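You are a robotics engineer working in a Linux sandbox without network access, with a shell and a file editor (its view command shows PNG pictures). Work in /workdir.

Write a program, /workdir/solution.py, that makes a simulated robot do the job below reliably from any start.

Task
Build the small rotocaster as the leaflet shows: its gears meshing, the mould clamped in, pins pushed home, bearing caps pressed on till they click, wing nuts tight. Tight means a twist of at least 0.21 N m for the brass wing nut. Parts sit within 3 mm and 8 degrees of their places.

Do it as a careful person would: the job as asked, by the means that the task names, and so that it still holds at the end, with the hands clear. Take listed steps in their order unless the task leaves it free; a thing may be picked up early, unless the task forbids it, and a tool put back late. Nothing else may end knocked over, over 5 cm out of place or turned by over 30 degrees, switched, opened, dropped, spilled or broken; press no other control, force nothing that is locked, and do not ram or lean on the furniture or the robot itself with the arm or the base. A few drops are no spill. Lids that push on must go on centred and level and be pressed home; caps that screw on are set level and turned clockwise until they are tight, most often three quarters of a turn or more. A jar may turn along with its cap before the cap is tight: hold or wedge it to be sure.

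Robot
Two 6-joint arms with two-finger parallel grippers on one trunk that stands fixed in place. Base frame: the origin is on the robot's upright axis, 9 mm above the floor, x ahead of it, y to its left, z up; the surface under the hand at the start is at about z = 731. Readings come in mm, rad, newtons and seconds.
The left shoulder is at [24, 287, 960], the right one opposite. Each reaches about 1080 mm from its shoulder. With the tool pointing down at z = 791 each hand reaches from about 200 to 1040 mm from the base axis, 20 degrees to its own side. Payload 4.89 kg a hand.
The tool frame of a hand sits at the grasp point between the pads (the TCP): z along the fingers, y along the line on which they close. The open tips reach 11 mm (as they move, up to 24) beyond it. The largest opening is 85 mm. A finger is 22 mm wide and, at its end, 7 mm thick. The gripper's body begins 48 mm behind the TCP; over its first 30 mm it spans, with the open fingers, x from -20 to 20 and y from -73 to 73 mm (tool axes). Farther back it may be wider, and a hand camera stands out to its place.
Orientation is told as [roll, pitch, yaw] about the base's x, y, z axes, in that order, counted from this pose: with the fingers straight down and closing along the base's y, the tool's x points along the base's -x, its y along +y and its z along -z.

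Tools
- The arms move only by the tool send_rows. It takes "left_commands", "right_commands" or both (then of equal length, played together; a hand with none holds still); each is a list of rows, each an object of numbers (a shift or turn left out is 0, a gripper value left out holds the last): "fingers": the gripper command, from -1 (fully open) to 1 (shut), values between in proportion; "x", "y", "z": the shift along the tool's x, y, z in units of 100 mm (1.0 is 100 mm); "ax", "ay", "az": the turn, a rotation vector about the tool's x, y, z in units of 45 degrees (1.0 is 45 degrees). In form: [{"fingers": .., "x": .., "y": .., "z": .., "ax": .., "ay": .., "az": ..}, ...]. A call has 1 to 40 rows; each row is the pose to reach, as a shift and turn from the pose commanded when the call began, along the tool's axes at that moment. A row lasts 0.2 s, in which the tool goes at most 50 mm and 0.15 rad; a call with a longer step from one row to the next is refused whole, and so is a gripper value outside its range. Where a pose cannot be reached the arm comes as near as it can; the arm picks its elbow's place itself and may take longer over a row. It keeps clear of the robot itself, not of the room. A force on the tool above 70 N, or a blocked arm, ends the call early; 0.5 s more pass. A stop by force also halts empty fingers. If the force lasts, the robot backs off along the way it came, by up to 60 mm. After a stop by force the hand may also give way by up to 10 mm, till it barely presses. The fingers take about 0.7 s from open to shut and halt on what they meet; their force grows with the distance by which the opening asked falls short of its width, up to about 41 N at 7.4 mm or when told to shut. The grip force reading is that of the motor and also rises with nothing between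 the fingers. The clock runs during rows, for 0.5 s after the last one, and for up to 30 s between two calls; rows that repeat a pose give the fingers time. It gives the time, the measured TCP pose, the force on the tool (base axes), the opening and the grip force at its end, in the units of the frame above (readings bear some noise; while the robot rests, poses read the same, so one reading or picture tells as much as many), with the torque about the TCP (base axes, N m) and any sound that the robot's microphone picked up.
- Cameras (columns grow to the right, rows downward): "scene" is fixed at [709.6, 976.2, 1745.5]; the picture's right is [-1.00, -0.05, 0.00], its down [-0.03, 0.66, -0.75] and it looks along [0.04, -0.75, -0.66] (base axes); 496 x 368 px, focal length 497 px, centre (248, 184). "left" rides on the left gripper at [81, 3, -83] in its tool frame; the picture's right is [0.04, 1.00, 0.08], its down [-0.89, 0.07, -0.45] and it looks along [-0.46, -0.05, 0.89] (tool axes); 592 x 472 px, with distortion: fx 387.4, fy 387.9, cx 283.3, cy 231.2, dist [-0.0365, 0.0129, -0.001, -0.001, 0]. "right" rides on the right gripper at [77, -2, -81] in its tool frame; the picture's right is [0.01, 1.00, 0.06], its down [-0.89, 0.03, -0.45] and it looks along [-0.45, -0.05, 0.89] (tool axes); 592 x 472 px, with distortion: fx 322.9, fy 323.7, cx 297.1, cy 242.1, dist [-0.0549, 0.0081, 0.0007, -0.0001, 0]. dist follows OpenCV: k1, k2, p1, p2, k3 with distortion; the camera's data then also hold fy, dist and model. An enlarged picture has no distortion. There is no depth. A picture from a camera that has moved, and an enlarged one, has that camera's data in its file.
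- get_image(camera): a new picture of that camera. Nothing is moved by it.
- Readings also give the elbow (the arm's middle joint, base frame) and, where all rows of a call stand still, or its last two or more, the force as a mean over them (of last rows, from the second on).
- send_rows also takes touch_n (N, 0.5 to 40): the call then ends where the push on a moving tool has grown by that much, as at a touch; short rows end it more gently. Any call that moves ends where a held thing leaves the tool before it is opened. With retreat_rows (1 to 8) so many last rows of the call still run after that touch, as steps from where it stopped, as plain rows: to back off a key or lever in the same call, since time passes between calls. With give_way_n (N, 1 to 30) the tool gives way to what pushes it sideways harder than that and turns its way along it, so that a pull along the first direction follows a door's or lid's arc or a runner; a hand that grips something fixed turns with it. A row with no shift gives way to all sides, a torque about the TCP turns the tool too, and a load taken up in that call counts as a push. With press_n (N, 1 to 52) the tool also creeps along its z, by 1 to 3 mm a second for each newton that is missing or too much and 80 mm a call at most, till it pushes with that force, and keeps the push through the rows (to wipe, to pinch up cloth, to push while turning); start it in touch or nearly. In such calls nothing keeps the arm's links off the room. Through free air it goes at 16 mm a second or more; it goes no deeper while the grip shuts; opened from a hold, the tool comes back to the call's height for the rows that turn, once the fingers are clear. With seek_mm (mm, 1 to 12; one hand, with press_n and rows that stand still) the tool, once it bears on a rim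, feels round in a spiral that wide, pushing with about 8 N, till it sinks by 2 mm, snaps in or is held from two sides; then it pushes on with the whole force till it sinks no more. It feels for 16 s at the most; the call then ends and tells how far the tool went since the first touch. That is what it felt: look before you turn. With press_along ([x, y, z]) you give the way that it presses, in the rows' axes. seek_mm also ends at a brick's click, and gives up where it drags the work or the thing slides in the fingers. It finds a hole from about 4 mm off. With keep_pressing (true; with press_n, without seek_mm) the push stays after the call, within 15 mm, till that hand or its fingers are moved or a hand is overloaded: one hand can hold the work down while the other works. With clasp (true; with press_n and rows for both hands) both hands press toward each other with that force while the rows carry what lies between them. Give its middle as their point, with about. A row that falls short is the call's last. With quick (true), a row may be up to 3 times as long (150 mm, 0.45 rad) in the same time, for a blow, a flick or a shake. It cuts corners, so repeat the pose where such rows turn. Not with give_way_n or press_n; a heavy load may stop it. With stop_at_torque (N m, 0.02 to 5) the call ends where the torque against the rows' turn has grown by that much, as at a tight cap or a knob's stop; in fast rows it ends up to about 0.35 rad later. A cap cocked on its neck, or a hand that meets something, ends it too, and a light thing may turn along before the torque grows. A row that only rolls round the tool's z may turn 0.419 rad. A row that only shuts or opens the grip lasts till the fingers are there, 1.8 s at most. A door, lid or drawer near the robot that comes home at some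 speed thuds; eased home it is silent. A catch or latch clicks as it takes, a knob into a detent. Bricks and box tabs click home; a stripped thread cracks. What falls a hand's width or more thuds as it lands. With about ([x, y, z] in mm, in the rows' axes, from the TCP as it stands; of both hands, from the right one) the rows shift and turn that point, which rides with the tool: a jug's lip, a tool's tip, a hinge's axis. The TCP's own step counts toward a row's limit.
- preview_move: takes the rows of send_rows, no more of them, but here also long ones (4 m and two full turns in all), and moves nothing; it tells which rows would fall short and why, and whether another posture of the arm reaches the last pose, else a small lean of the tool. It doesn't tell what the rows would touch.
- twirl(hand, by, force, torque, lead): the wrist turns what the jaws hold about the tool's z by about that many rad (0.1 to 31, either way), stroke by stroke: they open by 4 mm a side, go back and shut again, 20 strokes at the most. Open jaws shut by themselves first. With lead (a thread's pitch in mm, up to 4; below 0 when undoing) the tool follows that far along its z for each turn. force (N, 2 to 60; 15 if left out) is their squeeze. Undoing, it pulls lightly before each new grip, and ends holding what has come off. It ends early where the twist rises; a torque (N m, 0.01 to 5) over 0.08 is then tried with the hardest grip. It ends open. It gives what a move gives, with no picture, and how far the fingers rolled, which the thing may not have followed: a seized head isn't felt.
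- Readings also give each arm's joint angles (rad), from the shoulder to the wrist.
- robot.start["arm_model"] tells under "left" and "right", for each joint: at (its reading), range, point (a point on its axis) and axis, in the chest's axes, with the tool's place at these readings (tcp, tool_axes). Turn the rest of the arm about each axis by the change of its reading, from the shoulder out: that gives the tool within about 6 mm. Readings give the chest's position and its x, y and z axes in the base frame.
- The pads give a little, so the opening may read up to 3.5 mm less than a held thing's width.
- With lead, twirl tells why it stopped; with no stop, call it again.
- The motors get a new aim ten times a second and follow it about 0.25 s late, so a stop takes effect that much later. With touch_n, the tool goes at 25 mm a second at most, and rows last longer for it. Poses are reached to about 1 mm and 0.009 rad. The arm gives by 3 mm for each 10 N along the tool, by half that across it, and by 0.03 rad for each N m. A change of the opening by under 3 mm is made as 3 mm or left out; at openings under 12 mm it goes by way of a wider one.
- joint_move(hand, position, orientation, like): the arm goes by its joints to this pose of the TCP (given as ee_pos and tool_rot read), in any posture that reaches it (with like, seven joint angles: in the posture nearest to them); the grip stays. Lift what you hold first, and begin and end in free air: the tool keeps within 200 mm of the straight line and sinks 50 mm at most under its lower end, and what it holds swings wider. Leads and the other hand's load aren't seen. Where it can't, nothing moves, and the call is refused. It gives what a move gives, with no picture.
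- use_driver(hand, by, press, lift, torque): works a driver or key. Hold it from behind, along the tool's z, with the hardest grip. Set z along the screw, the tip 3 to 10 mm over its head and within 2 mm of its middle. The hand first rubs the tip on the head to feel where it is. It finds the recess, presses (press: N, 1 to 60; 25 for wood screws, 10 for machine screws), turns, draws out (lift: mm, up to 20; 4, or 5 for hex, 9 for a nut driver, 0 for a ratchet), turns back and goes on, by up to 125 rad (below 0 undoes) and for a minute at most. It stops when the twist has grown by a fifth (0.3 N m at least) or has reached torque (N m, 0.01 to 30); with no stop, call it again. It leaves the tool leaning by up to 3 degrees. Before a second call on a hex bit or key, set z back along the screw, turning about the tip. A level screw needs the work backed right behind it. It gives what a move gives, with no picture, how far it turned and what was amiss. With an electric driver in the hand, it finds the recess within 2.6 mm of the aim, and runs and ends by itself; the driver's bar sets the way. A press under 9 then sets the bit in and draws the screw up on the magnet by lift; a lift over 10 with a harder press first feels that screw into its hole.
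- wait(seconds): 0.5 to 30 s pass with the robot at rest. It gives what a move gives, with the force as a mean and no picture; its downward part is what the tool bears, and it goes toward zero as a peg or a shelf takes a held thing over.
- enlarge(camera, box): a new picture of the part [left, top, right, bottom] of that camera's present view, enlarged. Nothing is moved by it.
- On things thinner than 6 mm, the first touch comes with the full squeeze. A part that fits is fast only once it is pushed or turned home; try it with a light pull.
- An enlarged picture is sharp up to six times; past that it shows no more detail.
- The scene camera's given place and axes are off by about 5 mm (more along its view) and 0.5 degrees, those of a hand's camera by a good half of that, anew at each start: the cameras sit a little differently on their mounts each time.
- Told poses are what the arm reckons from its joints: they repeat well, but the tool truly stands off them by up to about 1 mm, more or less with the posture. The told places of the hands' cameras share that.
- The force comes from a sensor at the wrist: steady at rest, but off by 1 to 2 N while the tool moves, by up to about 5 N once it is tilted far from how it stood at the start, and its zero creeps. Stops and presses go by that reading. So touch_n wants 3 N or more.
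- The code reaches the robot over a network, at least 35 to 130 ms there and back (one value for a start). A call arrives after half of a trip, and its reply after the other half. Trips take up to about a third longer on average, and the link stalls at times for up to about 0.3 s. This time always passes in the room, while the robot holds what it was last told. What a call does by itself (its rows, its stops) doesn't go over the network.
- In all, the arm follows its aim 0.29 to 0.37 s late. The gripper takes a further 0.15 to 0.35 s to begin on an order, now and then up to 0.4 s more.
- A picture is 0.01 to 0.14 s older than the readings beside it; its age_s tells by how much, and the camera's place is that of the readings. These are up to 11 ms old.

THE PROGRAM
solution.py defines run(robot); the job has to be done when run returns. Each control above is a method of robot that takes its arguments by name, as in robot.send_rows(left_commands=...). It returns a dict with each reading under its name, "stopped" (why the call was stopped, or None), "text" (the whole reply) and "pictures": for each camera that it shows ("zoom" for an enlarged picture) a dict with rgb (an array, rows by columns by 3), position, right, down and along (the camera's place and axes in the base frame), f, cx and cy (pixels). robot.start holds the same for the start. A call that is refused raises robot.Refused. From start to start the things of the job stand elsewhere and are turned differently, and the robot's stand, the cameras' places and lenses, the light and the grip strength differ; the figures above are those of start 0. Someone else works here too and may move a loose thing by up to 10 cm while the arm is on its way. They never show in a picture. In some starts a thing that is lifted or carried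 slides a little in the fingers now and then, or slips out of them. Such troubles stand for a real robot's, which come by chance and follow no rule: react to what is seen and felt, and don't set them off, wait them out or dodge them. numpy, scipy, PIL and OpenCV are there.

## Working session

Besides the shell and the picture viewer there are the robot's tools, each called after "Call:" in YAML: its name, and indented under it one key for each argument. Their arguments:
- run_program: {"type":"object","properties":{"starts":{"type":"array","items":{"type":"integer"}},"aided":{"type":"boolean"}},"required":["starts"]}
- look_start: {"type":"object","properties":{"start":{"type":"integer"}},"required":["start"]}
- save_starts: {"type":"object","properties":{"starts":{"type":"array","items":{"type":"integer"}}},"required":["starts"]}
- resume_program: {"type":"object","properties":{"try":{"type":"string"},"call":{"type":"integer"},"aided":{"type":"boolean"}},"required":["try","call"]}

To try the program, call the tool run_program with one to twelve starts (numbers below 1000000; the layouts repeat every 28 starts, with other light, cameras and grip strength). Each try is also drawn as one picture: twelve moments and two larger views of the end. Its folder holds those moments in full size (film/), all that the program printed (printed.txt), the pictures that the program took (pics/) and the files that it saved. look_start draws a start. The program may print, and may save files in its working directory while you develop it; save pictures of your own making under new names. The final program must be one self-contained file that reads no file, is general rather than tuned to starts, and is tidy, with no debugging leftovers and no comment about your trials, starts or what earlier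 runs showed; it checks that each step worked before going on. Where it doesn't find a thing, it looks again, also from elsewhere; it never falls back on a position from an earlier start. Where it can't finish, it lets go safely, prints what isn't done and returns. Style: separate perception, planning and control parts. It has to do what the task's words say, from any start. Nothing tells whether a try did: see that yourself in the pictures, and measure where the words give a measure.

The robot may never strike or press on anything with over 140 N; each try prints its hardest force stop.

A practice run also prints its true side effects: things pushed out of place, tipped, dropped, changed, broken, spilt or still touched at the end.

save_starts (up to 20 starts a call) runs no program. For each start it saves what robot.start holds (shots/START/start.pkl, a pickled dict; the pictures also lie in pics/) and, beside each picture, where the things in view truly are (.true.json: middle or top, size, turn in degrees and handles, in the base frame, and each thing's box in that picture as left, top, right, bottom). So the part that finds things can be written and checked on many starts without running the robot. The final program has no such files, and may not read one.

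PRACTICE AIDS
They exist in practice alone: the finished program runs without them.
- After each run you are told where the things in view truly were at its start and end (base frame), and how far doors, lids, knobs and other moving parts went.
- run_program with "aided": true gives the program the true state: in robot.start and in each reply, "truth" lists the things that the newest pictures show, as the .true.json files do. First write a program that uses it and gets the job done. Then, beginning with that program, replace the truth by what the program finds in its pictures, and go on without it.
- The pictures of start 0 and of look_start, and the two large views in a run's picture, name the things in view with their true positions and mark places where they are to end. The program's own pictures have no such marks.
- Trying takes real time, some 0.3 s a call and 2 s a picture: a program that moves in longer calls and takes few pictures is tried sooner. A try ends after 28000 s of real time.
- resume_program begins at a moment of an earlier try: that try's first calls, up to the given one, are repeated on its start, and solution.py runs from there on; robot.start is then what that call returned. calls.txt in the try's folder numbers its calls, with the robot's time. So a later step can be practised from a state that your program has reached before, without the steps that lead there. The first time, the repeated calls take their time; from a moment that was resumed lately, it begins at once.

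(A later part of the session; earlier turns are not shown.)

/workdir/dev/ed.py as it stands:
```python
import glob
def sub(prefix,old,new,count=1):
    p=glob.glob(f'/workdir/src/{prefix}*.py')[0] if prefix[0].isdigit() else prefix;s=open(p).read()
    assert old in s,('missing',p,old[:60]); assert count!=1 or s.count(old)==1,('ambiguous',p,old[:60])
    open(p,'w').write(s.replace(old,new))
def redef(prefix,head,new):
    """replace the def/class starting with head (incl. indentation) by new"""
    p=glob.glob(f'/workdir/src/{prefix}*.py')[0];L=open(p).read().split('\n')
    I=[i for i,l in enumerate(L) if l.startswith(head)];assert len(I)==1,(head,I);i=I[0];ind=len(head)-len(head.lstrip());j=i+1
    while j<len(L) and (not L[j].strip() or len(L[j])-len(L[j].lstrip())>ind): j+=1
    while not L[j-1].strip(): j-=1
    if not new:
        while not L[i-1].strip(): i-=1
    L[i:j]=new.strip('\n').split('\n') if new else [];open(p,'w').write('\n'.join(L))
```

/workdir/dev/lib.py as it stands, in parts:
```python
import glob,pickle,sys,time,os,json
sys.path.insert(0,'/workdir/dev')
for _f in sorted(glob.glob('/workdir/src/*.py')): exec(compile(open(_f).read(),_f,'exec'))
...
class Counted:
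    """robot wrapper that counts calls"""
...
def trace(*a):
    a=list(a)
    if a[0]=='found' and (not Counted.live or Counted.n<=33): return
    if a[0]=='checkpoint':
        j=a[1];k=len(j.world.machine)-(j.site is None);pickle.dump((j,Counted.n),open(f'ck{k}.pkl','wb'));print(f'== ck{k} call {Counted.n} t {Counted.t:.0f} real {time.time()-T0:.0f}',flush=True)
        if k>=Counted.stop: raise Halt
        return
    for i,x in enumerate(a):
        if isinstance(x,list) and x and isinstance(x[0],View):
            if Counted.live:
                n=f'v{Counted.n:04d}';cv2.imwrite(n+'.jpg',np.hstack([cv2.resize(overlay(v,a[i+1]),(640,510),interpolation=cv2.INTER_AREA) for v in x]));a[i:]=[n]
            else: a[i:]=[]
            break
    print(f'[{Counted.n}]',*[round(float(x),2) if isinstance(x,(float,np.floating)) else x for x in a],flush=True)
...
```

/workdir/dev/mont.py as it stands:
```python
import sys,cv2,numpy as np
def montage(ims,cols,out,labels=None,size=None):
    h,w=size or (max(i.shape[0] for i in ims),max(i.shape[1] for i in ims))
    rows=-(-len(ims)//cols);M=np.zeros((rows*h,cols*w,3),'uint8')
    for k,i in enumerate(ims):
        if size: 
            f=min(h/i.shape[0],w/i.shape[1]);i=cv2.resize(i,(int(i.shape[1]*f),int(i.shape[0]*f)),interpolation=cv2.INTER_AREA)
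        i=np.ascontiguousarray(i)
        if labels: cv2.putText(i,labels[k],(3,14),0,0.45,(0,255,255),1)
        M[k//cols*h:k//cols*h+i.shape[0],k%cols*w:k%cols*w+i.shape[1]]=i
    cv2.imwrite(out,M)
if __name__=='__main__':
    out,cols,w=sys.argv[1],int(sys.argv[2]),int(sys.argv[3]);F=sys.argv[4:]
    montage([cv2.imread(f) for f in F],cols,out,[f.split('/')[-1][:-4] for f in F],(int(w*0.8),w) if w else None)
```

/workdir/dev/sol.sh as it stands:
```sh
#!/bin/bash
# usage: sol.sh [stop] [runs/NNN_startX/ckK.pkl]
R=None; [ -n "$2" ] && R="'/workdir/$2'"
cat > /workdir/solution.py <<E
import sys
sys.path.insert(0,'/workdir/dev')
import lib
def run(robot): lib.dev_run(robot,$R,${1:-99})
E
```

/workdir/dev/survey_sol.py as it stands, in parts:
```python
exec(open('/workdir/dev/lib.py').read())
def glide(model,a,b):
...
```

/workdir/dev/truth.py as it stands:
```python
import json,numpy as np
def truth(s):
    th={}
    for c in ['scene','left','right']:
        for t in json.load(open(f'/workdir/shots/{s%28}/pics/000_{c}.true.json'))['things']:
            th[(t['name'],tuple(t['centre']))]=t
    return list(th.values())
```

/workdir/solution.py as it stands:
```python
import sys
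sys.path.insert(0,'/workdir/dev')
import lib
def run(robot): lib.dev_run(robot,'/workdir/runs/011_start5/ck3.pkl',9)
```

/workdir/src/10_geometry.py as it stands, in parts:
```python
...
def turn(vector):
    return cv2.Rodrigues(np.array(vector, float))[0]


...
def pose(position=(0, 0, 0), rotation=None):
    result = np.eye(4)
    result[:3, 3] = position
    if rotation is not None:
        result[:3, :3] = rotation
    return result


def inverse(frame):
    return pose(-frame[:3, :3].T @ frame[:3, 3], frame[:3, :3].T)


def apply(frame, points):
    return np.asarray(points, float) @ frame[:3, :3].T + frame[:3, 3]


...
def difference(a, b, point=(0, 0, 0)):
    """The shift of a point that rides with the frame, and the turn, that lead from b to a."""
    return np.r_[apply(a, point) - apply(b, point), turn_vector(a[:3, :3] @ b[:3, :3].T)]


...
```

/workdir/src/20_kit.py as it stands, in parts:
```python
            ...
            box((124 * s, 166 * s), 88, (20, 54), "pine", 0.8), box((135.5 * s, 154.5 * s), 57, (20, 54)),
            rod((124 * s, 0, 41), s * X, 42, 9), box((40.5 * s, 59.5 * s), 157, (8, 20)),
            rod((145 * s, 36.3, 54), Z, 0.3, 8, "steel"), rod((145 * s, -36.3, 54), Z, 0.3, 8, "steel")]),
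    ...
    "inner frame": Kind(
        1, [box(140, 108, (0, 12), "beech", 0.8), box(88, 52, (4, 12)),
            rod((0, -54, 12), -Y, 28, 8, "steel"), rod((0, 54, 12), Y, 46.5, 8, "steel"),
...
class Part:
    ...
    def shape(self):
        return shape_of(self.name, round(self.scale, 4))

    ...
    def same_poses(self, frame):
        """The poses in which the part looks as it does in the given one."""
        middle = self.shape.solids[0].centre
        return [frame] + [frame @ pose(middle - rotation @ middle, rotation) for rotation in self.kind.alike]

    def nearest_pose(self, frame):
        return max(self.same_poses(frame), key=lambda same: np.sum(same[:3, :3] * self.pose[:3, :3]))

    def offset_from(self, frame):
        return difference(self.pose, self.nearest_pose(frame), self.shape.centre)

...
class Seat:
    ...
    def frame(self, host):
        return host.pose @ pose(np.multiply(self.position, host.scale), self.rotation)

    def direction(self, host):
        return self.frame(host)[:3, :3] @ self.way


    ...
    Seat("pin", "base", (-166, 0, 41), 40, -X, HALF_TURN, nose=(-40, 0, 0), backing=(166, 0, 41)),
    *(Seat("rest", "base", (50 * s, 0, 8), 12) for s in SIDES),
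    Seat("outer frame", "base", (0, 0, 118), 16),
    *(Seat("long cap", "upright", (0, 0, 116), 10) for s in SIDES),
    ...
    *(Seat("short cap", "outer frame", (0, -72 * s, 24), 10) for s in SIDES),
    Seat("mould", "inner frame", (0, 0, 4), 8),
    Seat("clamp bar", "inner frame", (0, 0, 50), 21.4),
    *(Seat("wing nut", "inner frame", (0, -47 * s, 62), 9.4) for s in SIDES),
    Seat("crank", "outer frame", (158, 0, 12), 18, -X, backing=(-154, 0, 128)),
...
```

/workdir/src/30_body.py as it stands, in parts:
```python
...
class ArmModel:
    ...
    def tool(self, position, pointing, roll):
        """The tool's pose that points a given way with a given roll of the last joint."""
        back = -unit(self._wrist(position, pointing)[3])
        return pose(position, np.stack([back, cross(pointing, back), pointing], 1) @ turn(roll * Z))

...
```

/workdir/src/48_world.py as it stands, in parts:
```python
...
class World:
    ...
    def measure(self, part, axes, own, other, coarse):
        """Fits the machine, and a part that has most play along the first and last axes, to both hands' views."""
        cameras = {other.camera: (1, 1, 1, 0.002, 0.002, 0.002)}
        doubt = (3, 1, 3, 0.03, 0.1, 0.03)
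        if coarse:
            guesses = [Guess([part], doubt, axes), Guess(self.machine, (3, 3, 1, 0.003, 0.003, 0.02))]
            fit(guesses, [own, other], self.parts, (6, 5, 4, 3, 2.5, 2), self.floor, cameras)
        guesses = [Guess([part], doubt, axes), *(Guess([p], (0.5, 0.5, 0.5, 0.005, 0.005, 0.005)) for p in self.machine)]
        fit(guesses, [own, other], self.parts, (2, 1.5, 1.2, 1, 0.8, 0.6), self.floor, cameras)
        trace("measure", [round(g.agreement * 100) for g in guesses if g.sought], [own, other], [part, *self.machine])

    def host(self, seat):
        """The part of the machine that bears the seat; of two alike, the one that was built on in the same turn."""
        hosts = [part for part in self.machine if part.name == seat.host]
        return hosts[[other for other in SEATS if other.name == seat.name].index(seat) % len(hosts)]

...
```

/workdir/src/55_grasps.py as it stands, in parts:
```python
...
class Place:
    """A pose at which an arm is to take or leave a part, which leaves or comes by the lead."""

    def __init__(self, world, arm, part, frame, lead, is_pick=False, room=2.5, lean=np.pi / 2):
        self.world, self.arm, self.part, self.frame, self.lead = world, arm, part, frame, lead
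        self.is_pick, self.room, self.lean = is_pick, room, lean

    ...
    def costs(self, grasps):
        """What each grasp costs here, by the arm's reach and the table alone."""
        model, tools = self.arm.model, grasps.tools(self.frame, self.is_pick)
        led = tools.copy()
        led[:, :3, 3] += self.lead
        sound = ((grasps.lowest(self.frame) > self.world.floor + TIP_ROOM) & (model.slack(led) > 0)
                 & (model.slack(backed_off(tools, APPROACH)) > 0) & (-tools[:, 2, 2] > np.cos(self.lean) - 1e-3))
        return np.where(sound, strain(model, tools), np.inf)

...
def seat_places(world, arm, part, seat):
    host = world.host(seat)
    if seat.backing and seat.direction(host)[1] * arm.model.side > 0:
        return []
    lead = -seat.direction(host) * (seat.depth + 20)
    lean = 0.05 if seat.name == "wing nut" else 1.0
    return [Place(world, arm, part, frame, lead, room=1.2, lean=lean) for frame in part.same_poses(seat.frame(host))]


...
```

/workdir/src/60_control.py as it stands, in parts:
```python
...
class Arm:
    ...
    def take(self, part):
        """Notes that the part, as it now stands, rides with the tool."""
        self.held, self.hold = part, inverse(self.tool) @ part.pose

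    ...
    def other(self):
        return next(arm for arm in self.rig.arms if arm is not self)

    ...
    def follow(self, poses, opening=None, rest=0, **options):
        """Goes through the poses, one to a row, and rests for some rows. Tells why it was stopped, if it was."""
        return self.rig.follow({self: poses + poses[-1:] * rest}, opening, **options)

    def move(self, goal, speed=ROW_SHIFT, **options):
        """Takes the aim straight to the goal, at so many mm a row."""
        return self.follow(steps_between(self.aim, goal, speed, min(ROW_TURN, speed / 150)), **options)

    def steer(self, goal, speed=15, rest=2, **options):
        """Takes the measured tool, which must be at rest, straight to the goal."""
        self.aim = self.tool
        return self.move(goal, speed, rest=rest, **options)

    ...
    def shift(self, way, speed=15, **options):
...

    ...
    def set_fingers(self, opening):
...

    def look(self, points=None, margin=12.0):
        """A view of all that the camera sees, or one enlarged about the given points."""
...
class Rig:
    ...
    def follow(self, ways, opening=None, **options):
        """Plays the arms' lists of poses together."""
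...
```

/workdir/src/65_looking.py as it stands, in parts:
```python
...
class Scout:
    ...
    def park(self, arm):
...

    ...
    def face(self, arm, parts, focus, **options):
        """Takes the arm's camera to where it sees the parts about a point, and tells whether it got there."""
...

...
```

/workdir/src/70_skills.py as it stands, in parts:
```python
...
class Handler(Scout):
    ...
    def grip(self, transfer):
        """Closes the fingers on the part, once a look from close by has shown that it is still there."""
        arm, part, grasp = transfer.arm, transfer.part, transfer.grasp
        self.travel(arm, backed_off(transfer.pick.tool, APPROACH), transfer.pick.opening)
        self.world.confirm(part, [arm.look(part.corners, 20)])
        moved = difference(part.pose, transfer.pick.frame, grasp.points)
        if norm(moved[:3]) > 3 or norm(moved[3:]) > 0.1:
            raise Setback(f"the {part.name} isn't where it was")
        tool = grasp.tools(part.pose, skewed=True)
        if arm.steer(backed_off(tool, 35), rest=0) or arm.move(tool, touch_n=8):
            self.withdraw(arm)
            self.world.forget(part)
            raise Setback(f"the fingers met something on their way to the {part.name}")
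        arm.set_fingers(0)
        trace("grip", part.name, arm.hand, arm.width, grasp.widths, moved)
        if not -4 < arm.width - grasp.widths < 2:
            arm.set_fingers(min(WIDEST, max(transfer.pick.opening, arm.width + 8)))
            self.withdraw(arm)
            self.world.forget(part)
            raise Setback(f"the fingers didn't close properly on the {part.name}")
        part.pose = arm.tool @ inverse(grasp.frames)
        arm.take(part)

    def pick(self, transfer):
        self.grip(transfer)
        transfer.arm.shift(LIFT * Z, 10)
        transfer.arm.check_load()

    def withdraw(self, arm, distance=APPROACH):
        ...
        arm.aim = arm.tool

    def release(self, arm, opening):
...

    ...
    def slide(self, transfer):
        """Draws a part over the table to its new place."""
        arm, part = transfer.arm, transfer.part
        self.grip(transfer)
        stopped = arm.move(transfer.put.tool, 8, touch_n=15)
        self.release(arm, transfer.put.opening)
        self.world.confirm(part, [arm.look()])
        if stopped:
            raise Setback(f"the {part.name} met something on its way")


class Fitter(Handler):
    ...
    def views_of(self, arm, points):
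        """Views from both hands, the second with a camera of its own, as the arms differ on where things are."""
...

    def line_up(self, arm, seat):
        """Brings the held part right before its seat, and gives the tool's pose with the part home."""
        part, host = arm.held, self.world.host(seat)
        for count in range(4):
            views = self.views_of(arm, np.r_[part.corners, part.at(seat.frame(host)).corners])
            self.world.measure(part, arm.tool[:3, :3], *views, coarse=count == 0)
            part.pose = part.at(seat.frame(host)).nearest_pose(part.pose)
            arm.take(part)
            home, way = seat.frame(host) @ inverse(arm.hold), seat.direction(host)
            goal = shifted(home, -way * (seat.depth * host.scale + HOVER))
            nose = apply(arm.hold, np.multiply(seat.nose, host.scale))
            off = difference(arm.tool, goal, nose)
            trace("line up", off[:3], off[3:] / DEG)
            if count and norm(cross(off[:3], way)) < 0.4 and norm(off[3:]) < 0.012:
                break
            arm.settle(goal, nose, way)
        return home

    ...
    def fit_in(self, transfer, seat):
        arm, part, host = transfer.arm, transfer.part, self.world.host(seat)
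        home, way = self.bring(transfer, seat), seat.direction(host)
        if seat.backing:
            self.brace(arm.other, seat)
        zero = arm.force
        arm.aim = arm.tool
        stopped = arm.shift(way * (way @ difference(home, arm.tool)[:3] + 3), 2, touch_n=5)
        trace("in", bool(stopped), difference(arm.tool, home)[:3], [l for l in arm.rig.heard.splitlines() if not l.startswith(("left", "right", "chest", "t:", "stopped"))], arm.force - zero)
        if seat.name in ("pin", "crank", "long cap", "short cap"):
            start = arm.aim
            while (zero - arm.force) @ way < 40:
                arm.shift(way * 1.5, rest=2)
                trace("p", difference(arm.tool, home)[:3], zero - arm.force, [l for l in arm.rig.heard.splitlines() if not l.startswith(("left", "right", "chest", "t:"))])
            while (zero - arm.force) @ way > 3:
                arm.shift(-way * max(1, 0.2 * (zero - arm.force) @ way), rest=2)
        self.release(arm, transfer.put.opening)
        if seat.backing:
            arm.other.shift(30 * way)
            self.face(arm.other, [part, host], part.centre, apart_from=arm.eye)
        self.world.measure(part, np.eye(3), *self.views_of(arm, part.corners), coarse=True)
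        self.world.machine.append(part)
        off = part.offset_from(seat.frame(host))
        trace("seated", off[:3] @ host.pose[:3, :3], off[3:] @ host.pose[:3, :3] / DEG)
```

Call:
resume_program:
  try: "011_start5"
  call: 169

```text
start 5: the program ran to its end; ended at 589 s after 228 calls; force stops 0; side effects: none; picture: runs/016_start5/film.png
truly, at the start (base frame, mm): caster base middle [873.0, -34.0, 774.0], turned -92.0 degrees; caster upright middle [926.0, -463.0, 808.0], turned 12.0 degrees; locking pin middle [641.0, 154.0, 757.0], turned -86.0 degrees; loading rest middle [848.0, -373.0, 800.0], turned -9.0 degrees; caster upright middle [951.0, -257.0, 808.0], turned -165.0 degrees; locking pin middle [644.0, -5.0, 757.0], turned -82.0 degrees; loading rest middle [898.0, -307.0, 800.0], turned 14.0 degrees; outer frame middle [844.0, 240.0, 765.0], turned 7.0 degrees; inner frame middle [700.0, -340.0, 782.0], turned 164.0 degrees; trial mould middle [758.0, -543.0, 770.0], turned -67.0 degrees; clamp bar middle [741.0, 23.0, 754.0], turned -12.0 degrees; caster crank middle [832.0, 408.0, 759.0], turned 71.0 degrees; long bearing cap middle [659.0, -111.0, 756.0], turned 167.0 degrees; long bearing cap middle [690.0, 376.0, 756.0], turned 122.0 degrees; short bearing cap middle [834.0, -252.0, 756.0], turned -116.0 degrees; short bearing cap middle [999.0, 1.0, 756.0], turned -100.0 degrees
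truly, at the end (base frame, mm): caster base middle [783.0, -50.0, 774.0], turned -91.0 degrees; caster upright middle [782.0, -187.0, 827.0], turned 89.0 degrees; locking pin middle [782.0, -201.0, 786.0], turned -92.0 degrees; loading rest middle [782.0, -97.0, 809.0], turned -90.0 degrees; caster upright middle [784.0, 88.0, 827.0], turned -90.0 degrees; loading rest middle [783.0, -3.0, 809.0], turned 89.0 degrees; outer frame middle [772.0, -40.0, 876.0], turned 89.0 degrees; inner frame middle [700.0, -340.0, 782.0], turned 164.0 degrees; trial mould middle [758.0, -543.0, 770.0], turned -67.0 degrees; clamp bar middle [920.0, 390.0, 754.0], turned 120.0 degrees; caster crank middle [832.0, 408.0, 759.0], turned 71.0 degrees; long bearing cap middle [659.0, -111.0, 756.0], turned 167.0 degrees; long bearing cap middle [784.0, 87.0, 885.0], turned 89.0 degrees; short bearing cap middle [834.0, -252.0, 756.0], turned -116.0 degrees; short bearing cap middle [999.0, 1.0, 756.0], turned -100.0 degrees; brass wing nut middle [902.0, 447.0, 756.0], turned -63.0 degrees
 82, 84, 75] v0309
[309] line up [-1.25 -0.93 11.54] [-0.21 -0.56  0.08]
[312] measure [60, 93, 88, 81, 80, 64] v0312
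[312] line up [ 0.1   0.05 -0.85] [-0.18 -0.1   0.09]
[313] in True [-0.45  0.28  5.3 ] [] [ 0.63 -0.48  1.64]
[317] measure [66, 93, 90, 87, 83, 53] v0317
[317] seated [-0.61 -0.01  5.02] [0.12 0.88 0.06]
== ck7 call 317 t 471 real 194
[320] confirm outer frame 0.91 v0320
[323] grip outer frame left 15.2 15.16 [-0.02  0.    0.   -0.   -0.   -0.  ]
[328] measure [35, 85, 79, 80, 81, 50, 77] v0328
[328] line up [-0.84 -0.99 14.69] [ 1.31  0.23 -0.15]
[333] measure [34, 85, 63, 75, 77, 70, 75] v0333
[333] line up [-0.22  0.62 -0.76] [-1.44 -0.93  0.15]
[338] measure [36, 81, 62, 79, 67, 52, 74] v0338
[338] line up [0.31 0.95 0.2 ] [-0.24 -0.26  0.18]
[342] measure [38, 83, 64, 82, 80, 50, 73] v0342
[342] line up [ 0.61  0.3  -0.11] [-0.4  -0.41  0.15]
[346] in True [-0.22  0.94  4.43] [] [-0.4  0.5 -3.9]
[350] measure [92, 90, 89, 44, 84, 48, 96] v0350
[350] seated [ 1.34  0.25 -0.59] [-0.06  0.09  0.04]
== ck8 call 350 t 528 real 245
[352] confirm long cap 0.95 v0352
[355] grip long cap left 53.0 53.07 [ 0.28 -0.35 -0.    0.    0.   -0.  ]
[360] measure [93, 71, 85, 16, 94] v0360
[360] line up [-0.94  0.14 15.7 ] [-0.26 -0.37  0.06]
[366] measure [93, 86, 94, 9, 97] v0366
[366] line up [-0.07  0.75 -0.48] [-0.21  0.03  0.05]
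[369] measure [93, 85, 95, 9, 95] v0369
[369] line up [-0.17  0.01 -0.85] [-0.47  0.04  0.01]
[370] in True [ 0.29 -0.24  0.61] [] [0.16 0.63 1.44]
[371] p [ 0.39 -0.24  0.51] [ 0.01 -0.7  -3.98] []
[372] p [ 0.49 -0.34  0.51] [ 0.22 -0.83 -6.07] []
[373] p [ 0.69 -0.34  0.51] [ 0.46 -0.87 -8.02] []
[374] p [ 0.79 -0.44  0.41] [  1.13  -0.91 -11.28] []
[375] p [0.59 0.26 0.31] [  0.26  -0.05 -12.82] []
[376] p [ 0.99 -0.24  0.31] [  2.46  -0.44 -16.7 ] []
[377] p [ 0.79 -0.24  0.21] [  0.97  -0.74 -18.31] []
[378] p [ 0.59 -0.44 -0.79] [  1.72  -0.02 -21.07] ['heard: snap']
[379] p [ 0.79 -0.34 -0.79] [  3.55   0.23 -22.85] []
[380] p [ 0.79 -0.94 -0.79] [  4.16  -0.72 -26.64] []
[381] p [ 0.89 -0.74 -0.79] [  4.66  -0.15 -28.81] []
[382] p [ 0.89 -0.74 -0.89] [  5.37  -0.19 -32.19] []
[383] p [ 0.99 -0.74 -0.89] [  5.69  -0.3  -34.17] []
[384] p [ 0.89 -0.74 -0.89] [  5.48  -0.35 -37.21] []
[385] p [ 0.79 -0.74 -0.89] [  4.36  -0.25 -39.09] []
[386] p [ 0.99 -0.84 -0.89] [  6.56  -0.53 -41.31] []
[397] measure [98, 72, 93, 50, 96] v0397
[397] seated [ 0.11  0.01 -0.53] [ 0.08 -0.35  0.12]
== ck9 call 397 t 589 real 302
```

```bash
cd /workdir; grep -v "confirm\|grip" runs/016_start5/printed.txt | sed -n '5,58p' | cut -c1-110; python3 dev/mont.py tmp/a.png 1 1280 runs/016_start5/v0312.jpg runs/016_start5/v0342.jpg runs/016_start5/v0369.jpg
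```

```text
[187] in True [-0.2  -1.38 -0.37] [] [-0.62  1.47 -0.1 ]
[188] p [-0.3  -1.38 -0.37] [ 0.4  -3.41 -0.04] []
[189] p [ 0.3  -2.78 -0.37] [ 1.42 -6.67 -0.41] []
[190] p [-0.   -3.68  0.03] [ 0.4  -8.66 -0.11] []
[191] p [-0.1  -4.08  0.03] [ 0.32 -9.91 -0.15] []
[192] p [ 0.2  -4.98 -0.27] [  0.96 -11.81  -0.41] []
[193] p [ 0.2  -5.68 -0.17] [  0.3  -13.4   -0.67] []
[194] p [ 0.5  -6.78 -0.27] [  0.28 -14.66  -1.12] []
[195] p [ 0.3  -7.28 -0.27] [  0.2  -16.58  -1.3 ] []
[196] p [ 0.9  -8.08 -0.57] [  1.16 -18.29  -1.24] []
[197] p [ 0.8  -8.88 -0.37] [ -0.08 -20.44  -1.11] []
[198] p [  1.2  -10.18  -0.47] [  1.14 -22.44  -1.12] []
[199] p [  1.1  -10.68  -0.47] [  0.51 -23.68  -1.03] []
[200] p [  1.1  -11.08  -0.47] [  0.37 -25.25  -1.19] []
[201] p [  0.8  -12.08  -0.47] [  0.56 -27.68  -1.29] []
[202] p [  1.7  -12.88  -0.47] [  0.8  -29.4   -0.96] []
[203] p [  1.7  -13.78  -0.47] [  0.59 -31.63  -0.8 ] []
[204] p [  1.9  -14.88  -0.37] [  0.31 -33.4   -1.01] []
[205] p [  1.8  -15.38  -0.37] [  0.39 -34.61  -1.06] []
[206] p [  1.9  -16.58  -0.17] [  0.75 -37.47  -2.83] []
[207] p [  1.8  -17.08  -0.27] [  0.28 -39.24  -2.84] []
[208] p [  2.1  -18.18  -0.27] [  0.42 -41.34  -2.97] []
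[224] measure [79, 89, 81] v0224
[224] seated [ 0.49  1.27 -0.59] [-5.54  2.51  0.58]
== ck4 call 224 t 327 real 74
[235] measure [80, 91, 64] v0235
[235] line up [ -1.21 -16.01   0.62] [-0.43  0.28 -0.03]
[238] measure [79, 89, 75] v0238
[238] line up [ 0.25 -0.24  0.19] [ 0.11 -0.33 -0.07]
[241] in False [-0.4   1.76 -0.07] [] [-0.28 -2.78 -0.86]
[242] p [-0.1   2.26 -0.07] [0.82 4.1  0.51] []
[243] p [-0.5   3.36 -0.17] [0.57 7.42 0.82] []
[244] p [-0.4   4.16 -0.17] [ 0.3  10.01  0.57] []
[245] p [-0.3   5.36 -0.07] [ 0.78 12.78  0.73] []
[246] p [-0.2   5.86  0.03] [ 1.05 14.25  1.12] []
[247] p [ 0.3   6.86 -0.07] [ 0.82 15.78  0.73] []
[248] p [0.5  7.66 0.03] [ 1.08 18.1   0.39] []
[249] p [ 0.1   8.46 -0.17] [ 0.14 19.31  0.58] []
[250] p [ 0.    9.16 -0.07] [ 0.56 21.45 -0.61] []
[251] p [ 0.    9.86 -0.07] [ 0.71 23.91 -0.32] []
[252] p [ 0.   10.36  0.03] [ 0.8  25.34 -0.36] []
[253] p [ 0.3  11.46  0.13] [ 0.34 27.44 -0.29] []
[254] p [ 0.7  12.16  0.13] [ 0.32 29.24  0.1 ] []
[255] p [ 0.1  12.76 -0.07] [ 0.09 30.84  0.74] []
[256] p [ 0.3  13.96  0.13] [-0.03 32.76  0.75] []
[257] p [ 0.2  14.36  0.13] [ 0.01 33.78  0.86] []
[258] p [ 0.4  15.36  0.13] [ 0.99 36.14  0.59] []
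[259] p [ 0.6  16.16  0.03] [ 0.98 37.34 -0.31] []
[260] p [ 1.1  17.06  0.03] [ 0.86 39.45 -0.08] []
[261] p [ 1.1  17.36  0.03] [ 0.03 41.5  -1.68] []
[276] measure [75, 94, 84] v0276
[276] seated [-0.38 -0.36 -1.43] [ 1.28 -1.06 -0.06]
== ck5 call 276 t 418 real 151
[286] measure [49, 89, 90, 70] v0286
```

View /workdir/tmp/a.png

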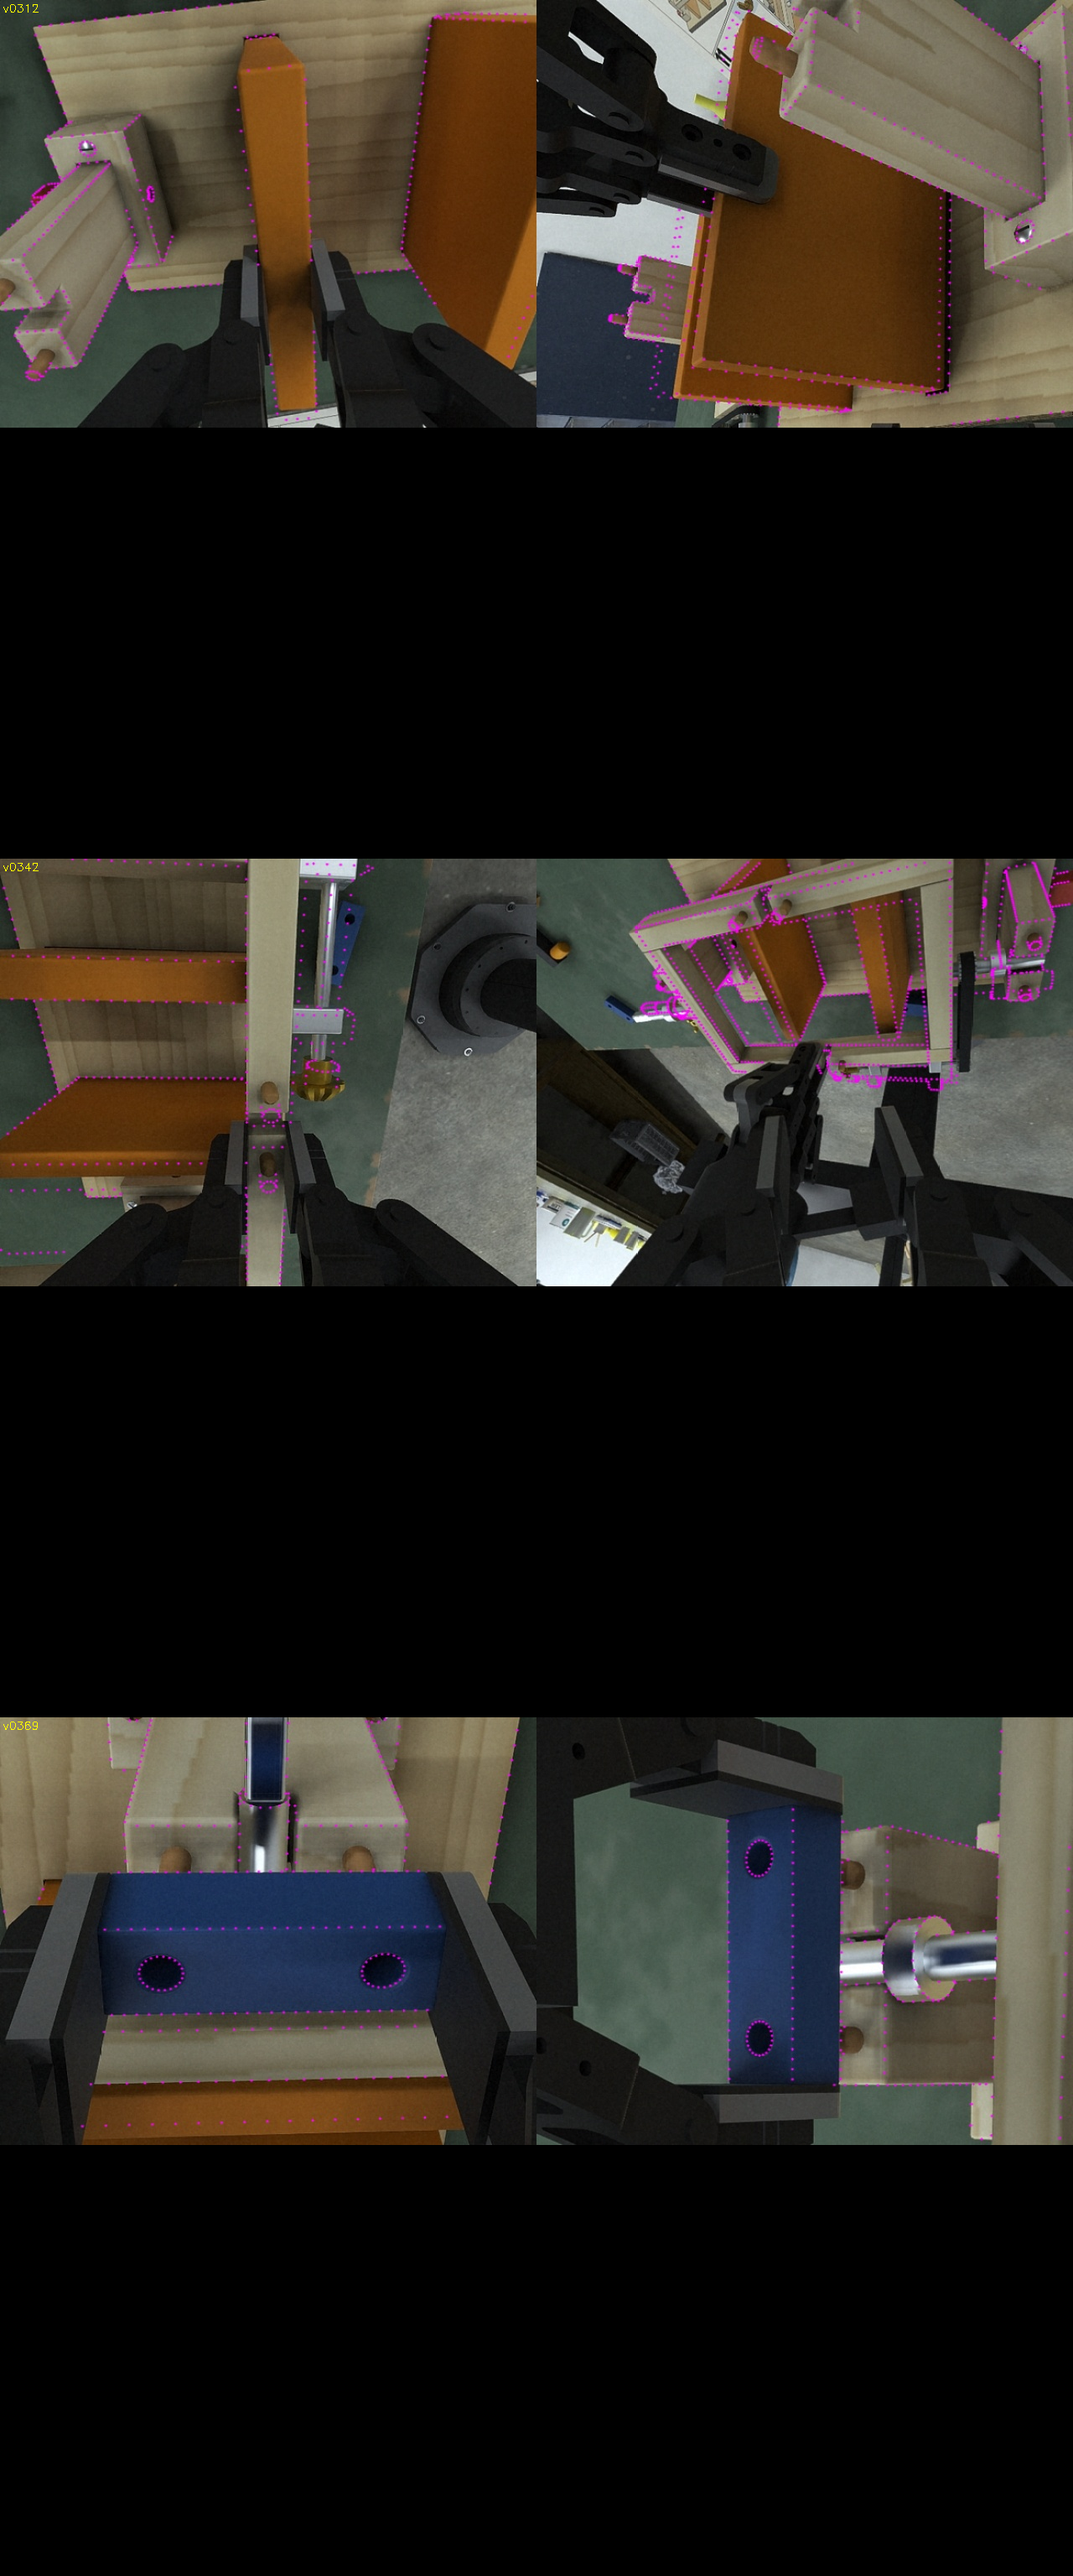

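```bash
cd /workdir; cat > dev/vs.py <<'EOF'
# vs.py run scale name... : stacks pictures of a run into tmp/a.png
import sys,cv2,glob,numpy as np
d=glob.glob(f'/workdir/runs/{sys.argv[1]}*')[0];k=float(sys.argv[2])
I=[cv2.imread(f'{d}/v{int(n):04d}.jpg') for n in sys.argv[3:]]
T=[im[:,c:c+640] for im in I for c in range(0,im.shape[1],640)];cols=2 if len(T)<=4 else 4 if len(T)>6 or I[0].shape[1]>640 else 3
T+=[T[0]*0]*(-len(T)%cols)
cv2.imwrite('/workdir/tmp/a.png',cv2.resize(np.vstack([np.hstack(T[i:i+cols]) for i in range(0,len(T),cols)]),None,fx=k,fy=k,interpolation=cv2.INTER_AREA))
EOF
cat > /tmp/e.py <<'EOF'
import sys; sys.path.insert(0,'/workdir/dev')
from ed import *
sub('20','157, (8, 20))','157, (9, 20))')
sub('20','(50 * s, 0, 8), 12)','(50 * s, 0, 9), 11)')
sub('/workdir/dev/lib.py',"    if a[0]=='checkpoint':","    if a[0]=='dump':\n        if Counted.live: pickle.dump(a[1:],open(f'd{Counted.n:04d}.pkl','wb'))\n        return\n    if a[0]=='checkpoint':")
sub('48','''        cameras = {other.camera: (1, 1, 1, 0.002, 0.002, 0.002)}
''','''        trace("dump", self, part, axes, own, other)
        cameras = {other.camera: (1, 1, 1, 0.002, 0.002, 0.002)}
''')
sub('48','(6, 5, 4, 3, 2.5, 2)','(14, 12, 9, 7, 5, 4, 3, 2.5, 2)')
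sub('70','''        transfer.arm.shift(LIFT * Z, 10)
''','''        trace("gripped", [transfer.arm.look()], [transfer.part, self.world.base])
        transfer.arm.shift(LIFT * Z, 10, rest=2)
        trace("lifted", transfer.arm.force, [transfer.arm.look()], [transfer.part, self.world.base])
''')
sub('70','''            while (zero - arm.force) @ way < 40:
                arm.shift(way * 1.5, rest=2)''','''            while (zero - arm.force) @ way < 45 and "snap" not in arm.rig.heard:
                arm.shift(way * 4, 2, rest=1)''')
sub('70','''            while (zero - arm.force) @ way > 3:
                arm.shift(-way * max(1, 0.2 * (zero - arm.force) @ way), rest=2)
''','''            arm.move(start, 4)
''')
EOF
python3 /tmp/e.py; dev/sol.sh 15 runs/016_start5/ck5.pkl
```

```text
(no output)
```

Call:
resume_program:
  try: "016_start5"
  call: 276

```text
start 5: the program ran to its end; ended at 870 s after 294 calls; force stops 0; side effects: none; picture: runs/017_start5/film.png
truly, at the start (base frame, mm): caster base middle [873.0, -34.0, 774.0], turned -92.0 degrees; caster upright middle [926.0, -463.0, 808.0], turned 12.0 degrees; locking pin middle [641.0, 154.0, 757.0], turned -86.0 degrees; loading rest middle [848.0, -373.0, 800.0], turned -9.0 degrees; caster upright middle [951.0, -257.0, 808.0], turned -165.0 degrees; locking pin middle [644.0, -5.0, 757.0], turned -82.0 degrees; loading rest middle [898.0, -307.0, 800.0], turned 14.0 degrees; outer frame middle [844.0, 240.0, 765.0], turned 7.0 degrees; inner frame middle [700.0, -340.0, 782.0], turned 164.0 degrees; trial mould middle [758.0, -543.0, 770.0], turned -67.0 degrees; clamp bar middle [741.0, 23.0, 754.0], turned -12.0 degrees; caster crank middle [832.0, 408.0, 759.0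], turned 71.0 degrees; long bearing cap middle [659.0, -111.0, 756.0], turned 167.0 degrees; long bearing cap middle [690.0, 376.0, 756.0], turned 122.0 degrees; short bearing cap middle [834.0, -252.0, 756.0], turned -116.0 degrees; short bearing cap middle [999.0, 1.0, 756.0], turned -100.0 degrees
truly, at the end (base frame, mm): caster base middle [783.0, -50.0, 774.0], turned -91.0 degrees; caster upright middle [782.0, -187.0, 827.0], turned 89.0 degrees; locking pin middle [781.0, -201.0, 786.0], turned -172.0 degrees; loading rest middle [782.0, -97.0, 809.0], turned -91.0 degrees; caster upright middle [784.0, 88.0, 827.0], turned -90.0 degrees; loading rest middle [783.0, -2.0, 809.0], turned 89.0 degrees; outer frame middle [771.0, -40.0, 876.0], turned 89.0 degrees; inner frame middle [771.0, -49.0, 894.0], turned 89.0 degrees; trial mould middle [783.0, -45.0, 888.0], turned 89.0 degrees; clamp bar middle [782.0, -50.0, 915.0], turned 89.0 degrees; caster crank middle [832.0, 408.0, 759.0], turned 71.0 degrees; long bearing cap middle [782.0, -187.0, 885.0], turned 90.0 degrees; long bearing cap middle [784.0, 88.0, 885.0], turned 89.0 degrees; short bearing cap middle [851.0, -50.0, 891.0], turned 91.0 degrees; short bearing cap middle [714.0, -49.0, 891.0], turned -90.0 degrees; brass wing nut middle [902.0, 447.0, 756.0], turned -63.0 degrees
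]
== ck12 call 469 t 719 real 416
[471] confirm short cap 0.88 v0471
[474] grip short cap right 15.2 15.16 [ 0.11 -0.14  0.   -0.   -0.   -0.  ]
[475] gripped v0475
[477] lifted [-0.52  0.95 -1.35] v0477
[483] confirm short cap 0.48 v0483
[486] confirm short cap 0.36 v0486
[489] grip short cap left 41.7 41.69 [ 0.26  0.47  0.   -0.   -0.   -0.  ]
[490] gripped v0490
[492] lifted [-0.54 -1.3   0.62] v0492
[496] measure [92, 56, 83, 83] v0496
[496] line up [-0.2   0.6  13.88] [-0.25  0.37 -0.31]
[500] measure [95, 43, 43, 43, 88, 85, 87] v0500
[500] line up [ 1.02  0.01 -0.19] [-0.28 -2.02 -0.53]
[504] measure [94, 40, 60, 43, 88, 82, 91] v0504
[504] line up [ 0.1  -0.11 -0.22] [0.11 0.61 0.24]
[505] in True [ 0.5  -0.2   1.72] [] [-0.2 -0.8  1.5]
[506] p [ 0.3  -0.5   1.12] [-0.6  0.  -7.5] []
[507] p [ 0.9  -0.8   0.22] [ -0.3   1.6 -13.1] ['heard: snap']
[512] measure [93, 75, 73, 56, 85, 92, 95] v0512
[512] seated [ 0.23 -0.19 -0.07] [-1.86  0.09  0.53]
== ck13 call 512 t 786 real 480
[514] confirm mould 0.96 v0514
[517] grip mould right 47.2 47.38 [ 0.85 -0.31  0.   -0.   -0.   -0.  ]
[518] gripped v0518
[520] lifted [-0.21  0.29 -2.76] v0520
[525] measure [80, 85, 91, 97, 96, 97, 96] v0525
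[525] line up [-0.07  1.83 12.74] [-0.56 -0.96  0.64]
[530] measure [77, 87, 92, 91, 94, 95, 96, 91] v0530
[530] line up [ 0.19  0.37 -0.31] [ 0.42 -0.39  0.03]
[536] measure [80, 84, 93, 89, 94, 96, 97, 95] v0536
[536] line up [-0.22  0.01 -0.39] [-0.08  0.22  0.05]
[537] in True [0.18 0.46 2.51] [] [-0.5 -0.8  0.9]
[541] measure [91, 64, 77, 30, 96, 94, 96, 95, 87] v0541
[541] seated [ 0.26 -0.17  1.53] [-0.14 -0.14 -0.1 ]
== ck14 call 541 t 830 real 519
[543] confirm clamp bar 0.93 v0543
[546] grip clamp bar left 18.7 18.95 [ 0.04 -0.08  0.    0.   -0.   -0.  ]
[547] gripped v0547
[549] lifted [-0.61 -0.61  0.11] v0549
[554] measure [97, 83, 90, 56, 68, 97, 94, 95, 93, 96, 91] v0554
[554] line up [-1.59  0.19 14.99] [ 0.45  0.29 -0.06]
[559] measure [91, 80, 89, 58, 85, 96, 84, 48, 96, 85] v0559
[559] line up [-0.06  0.35  0.45] [ 0.78  0.07 -0.04]
[562] measure [97, 88, 86, 50, 98, 95, 93, 40, 96, 86] v0562
[562] line up [ 0.17 -0.37 -0.17] [-0.59  0.18 -0.01]
[565] measure [97, 85, 88, 67, 97, 95, 96, 47, 98, 87] v0565
[565] line up [ 0.15 -0.32 -0.21] [-0.27 -0.53 -0.05]
[566] in True [-1.11 -0.04  2.21] [] [0.12 0.6  0.19]
[570] measure [97, 72, 88, 97, 97, 94, 45, 96, 91] v0570
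[570] seated [-0.25  0.68  1.88] [0.05 0.17 0.24]
== ck15 call 570 t 869 real 555
```

```bash
cd /workdir; grep -v "confirm\|grip " runs/017_start5/printed.txt | sed '/ck12/q' | grep -v "] p .*\[\]$" | cut -c1-100
```

```text
[282] gripped v0282
[284] lifted [ 0.01 -0.16 -1.64] v0284
[288] measure [95, 97, 93, 68] v0288
[288] line up [ 2.12  0.76 15.29] [-0.21 -0.13  0.26]
[292] measure [97, 97, 90, 70] v0292
[292] line up [0.17 0.01 0.25] [-0.06 -0.03 -0.21]
[293] in True [0.26 0.1  0.51] [] [-0.7 -0.4  0.9]
[297] measure [96, 96, 93, 62] v0297
[297] seated [-0.25 -0.34  0.27] [ 0.31  0.23 -0.18]
== ck6 call 297 t 445 real 178
[303] gripped v0303
[305] lifted [-0.09  0.74 -1.75] v0305
[309] measure [95, 94, 85, 85, 84, 90] v0309
[309] line up [-1.35 -0.77 14.95] [-0.69 -0.26  0.17]
[312] measure [95, 93, 85, 82, 83, 90] v0312
[312] line up [0.01 0.18 0.27] [-0.11  0.14 -0.28]
[313] in True [0.2  0.13 0.51] [] [ 0.37 -0.56  1.9 ]
[317] measure [95, 94, 90, 85, 79, 94] v0317
[317] seated [-0.39 -0.29  0.04] [ 0.22  1.06 -0.22]
== ck7 call 317 t 473 real 202
[324] gripped v0324
[326] lifted [-0.11 -1.21 -1.48] v0326
[330] measure [92, 88, 78, 87, 0, 76, 97, 94] v0330
[330] line up [-0.25  0.55 13.04] [ 0.35 -0.1   0.32]
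[337] measure [90, 86, 81, 84, 73, 95, 92] v0337
[337] line up [-0.4   0.76 -0.89] [-0.06  0.04 -0.21]
[341] measure [92, 90, 76, 84, 68, 96, 91] v0341
[341] line up [ 0.02  0.16 -0.32] [-0.06  0.01 -0.17]
[342] in False [-0.09  0.27 -0.56] [] [0.7 0.4 3.7]
[346] measure [93, 89, 91, 87, 38, 72, 95, 95] v0346
[346] seated [ 0.48 -0.22 -0.69] [-0.08  0.03 -0.16]
== ck8 call 346 t 524 real 245
[352] gripped v0352
[354] lifted [-0.15 -1.23  0.3 ] v0354
[358] measure [95, 91, 86, 61, 50, 95] v0358
[358] line up [-1.33  0.14 15.56] [-0.25 -0.51 -0.1 ]
[363] measure [94, 89, 88, 63, 95] v0363
[363] line up [-0.23  0.09 -0.41] [-0.16 -0.08 -0.09]
[364] in True [-0.12  0.1   1.24] [] [0.5 0.1 0.6]
[368] p [ 0.58  0.2  -0.16] [  4.1  -0.2 -27.3] ['heard: snap']
[373] measure [98, 90, 91, 50, 97] v0373
[373] seated [ 0.1   0.04 -0.48] [ 0.08 -0.25  0.03]
== ck9 call 373 t 562 real 278
[375] setback the long cap isn't where it was
[380] found long cap 0.62 [ 650.75 -174.23  755.71]
[386] gripped v0386
[388] lifted [-0.86  0.54 -0.92] v0388
[392] measure [56, 88, 83, 81, 94] v0392
[392] line up [ 0.28  0.71 14.89] [ 6.64 -0.28  0.27]
[398] measure [89, 87, 84, 86] v0398
[398] line up [-0.54  0.04 -1.1 ] [-4.6   0.27  0.3 ]
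[403] measure [88, 88, 87, 50, 86] v0403
[403] line up [ 0.06  0.04 -0.11] [-1.82  0.18 -0.27]
[407] measure [89, 86, 85, 73, 86] v0407
[407] line up [-0.27  0.33  0.09] [ 0.48  0.   -0.22]
[410] in True [0.56 0.05 2.18] [] [-0.1 -0.4  1.3]
[414] p [ 0.56  0.55 -0.02] [  4.5   0.5 -27.9] ['heard: snap']
[419] measure [97, 90, 80, 92] v0419
[419] seated [-0.42  0.44 -0.51] [-0.23  0.38  0.26]
== ck10 call 419 t 634 real 337
[425] gripped v0425
[427] lifted [-0.2   0.24 -1.89] v0427
[432] measure [94, 86, 90, 90, 64, 56, 85, 72, 92, 97, 89] v0432
[432] line up [ 2.3  -0.11 15.21] [ 0.36 -0.03  0.06]
[435] measure [94, 85, 90, 89, 50, 75, 87, 78, 92, 98, 93] v0435
[435] line up [ 0.03  0.17 -0.02] [-0.03  0.06  0.06]
[436] in False [ 0.1  -0.02 -0.22] [] [-0.28 -0.98  4.67]
[440] measure [95, 86, 88, 88, 62, 58, 84, 82, 91, 96, 91] v0440
[440] seated [ 0.12 -0.35 -0.13] [ 0.05  0.11 -0.04]
== ck11 call 440 t 669 real 368
[446] gripped v0446
[448] lifted [-0.08  0.13 -1.19] v0448
[453] measure [78, 76, 64, 56, 90, 78, 90] v0453
[453] line up [-0.27  0.15 14.21] [-0.85  0.51 -1.24]
[457] measure [72, 75, 60, 75, 89, 60, 87] v0457
[457] line up [ 0.62 -0.34  0.64] [-0.18  0.07 -0.16]
[461] measure [78, 73, 67, 65, 86, 60, 92] v0461
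[461] line up [0.28 0.24 0.11] [ 0.3  -0.22 -0.16]
[462] in True [-0.    0.06  1.03] [] [ 0.8 -0.2  1.6]
[464] p [ 0.1  -0.24 -0.17] [ -0.7  -0.9 -11.4] ['heard: snap']
[469] measure [97, 64, 60, 73, 94, 90] v0469
[469] seated [-0.09 -0.15  0.15] [-0.74  0.28  0.93]
== ck12 call 469 t 719 real 416
```

```bash
cd /workdir
cat > /tmp/e.py <<'EOF'
import sys; sys.path.insert(0,'/workdir/dev')
from ed import *
sub('20','box(88, 52, (4, 12))','box(88, 52, (6, 12))')
sub('20','(0, 0, 4), 8)','(0, 0, 6), 6)')
sub('20','(0, 0, 50), 21.4)','(0, 0, 52), 19.4)')
sub('20','(0, -47 * s, 62), 9.4)','(0, -47 * s, 64), 7.4)')
sub('20','(0, 0, 118), 16)','(0, 0, 117.5), 16)')
sub('20','''    def direction(self, host):''','''    def poses(self, part, host):
        """The poses in which the part may go in; a nut may start at any angle."""
        if self.name == "wing nut":
            return [self.frame(host) @ pose(rotation=turn(angle * DEG * Z)) for angle in range(0, 360, 30)]
        return part.same_poses(self.frame(host))

    def direction(self, host):''')
redef('20','    def nearest_pose(','''
    def nearest_pose(self, frames):
        return max(frames, key=lambda frame: np.sum(frame[:3, :3] * self.pose[:3, :3]))
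''')
sub('20','self.nearest_pose(frame), self.shape.centre)','self.nearest_pose(self.same_poses(frame)), self.shape.centre)')
sub('55','''    lean = 0.05 if seat.name == "wing nut" else 1.0
    return [Place(world, arm, part, frame, lead, room=1.2, lean=lean) for frame in part.same_poses(seat.frame(host))]''','''    limits = {"lean": 0.05, "roll": -1.8} if seat.name == "wing nut" else {"lean": 1.0}
    return [Place(world, arm, part, frame, lead, room=1.2, **limits) for frame in seat.poses(part, host)]''')
sub('55','room=2.5, lean=np.pi / 2):','room=2.5, lean=np.pi / 2, roll=np.pi):')
sub('55','self.is_pick, self.room, self.lean = is_pick, room, lean','self.is_pick, self.room, self.lean, self.roll = is_pick, room, lean, roll')
sub('55','''np.cos(self.lean) - 1e-3))''','''np.cos(self.lean) - 1e-3)
                 & (model.roll(tools) < self.roll))''')
sub('70','''            part.pose = part.at(seat.frame(host)).nearest_pose(part.pose)
            arm.take(part)
            home, way = seat.frame(host) @ inverse(arm.hold), seat.direction(host)
''','''            arm.take(part)
            home, way = part.nearest_pose(seat.poses(part, host)) @ inverse(arm.hold), seat.direction(host)
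''')
sub('70','nose = apply(arm.hold, np.multiply(seat.nose, host.scale))','nose = apply(inverse(home) @ seat.frame(host), np.multiply(seat.nose, host.scale))')
sub('70','''        trace("gripped", [transfer.arm.look()], [transfer.part, self.world.base])
        transfer.arm.shift(LIFT * Z, 10, rest=2)
        trace("lifted", transfer.arm.force, [transfer.arm.look()], [transfer.part, self.world.base])
''','''        transfer.arm.shift(LIFT * Z, 10)
''')
sub('70','''        self.release(arm, transfer.put.opening)
        if seat.backing:''','''        if seat.name == "wing nut":
            trace("nut", list(self.views_of(arm, part.corners)), [part, host, self.world.base])
            self.park(arm.other)
            def roll(angle, speed=0.3, **options):
                n = int(abs(angle) / speed) + 1
                return arm.follow([arm.aim @ pose(rotation=turn(angle * (k + 1) / n * Z)) for k in range(n)], **options)
            def show(st):
                trace("n", bool(st), arm.model.roll(arm.tool), difference(arm.tool, home)[:3], zero - arm.force, arm.torque[2], arm.width, [l for l in arm.rig.heard.splitlines() if not l.startswith(("left", "right", "chest", "t:", "stopped"))])
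            arm.shift(way * 2)
            show(0)
            for k in range(3):
                show(roll(1.5, stop_at_torque=0.1))
            arm.held = None
            for k in range(20):
                arm.set_fingers(38)
                if k == 0:
                    trace("nut", [arm.look(part.corners)], [part, host, self.world.base])
                    arm.steer(pose(home[:3, 3] + Z, arm.tool[:3, :3]))
                roll(-np.pi, 0.4)
                arm.set_fingers(0)
                show(stopped := roll(np.pi, stop_at_torque=0.08))
                if stopped:
                    break
            for k in range(12):
                show(roll(0.05))
                if abs(arm.torque[2]) > 0.33:
                    break
            arm.set_fingers(38)
            self.withdraw(arm)
            self.face(arm.other, [part, host], part.centre, apart_from=arm.eye)
        self.release(arm, transfer.put.opening)
        if seat.backing:''')
EOF
python3 /tmp/e.py; dev/sol.sh 16 runs/017_start5/ck15.pkl
```

```text
(no output)
```

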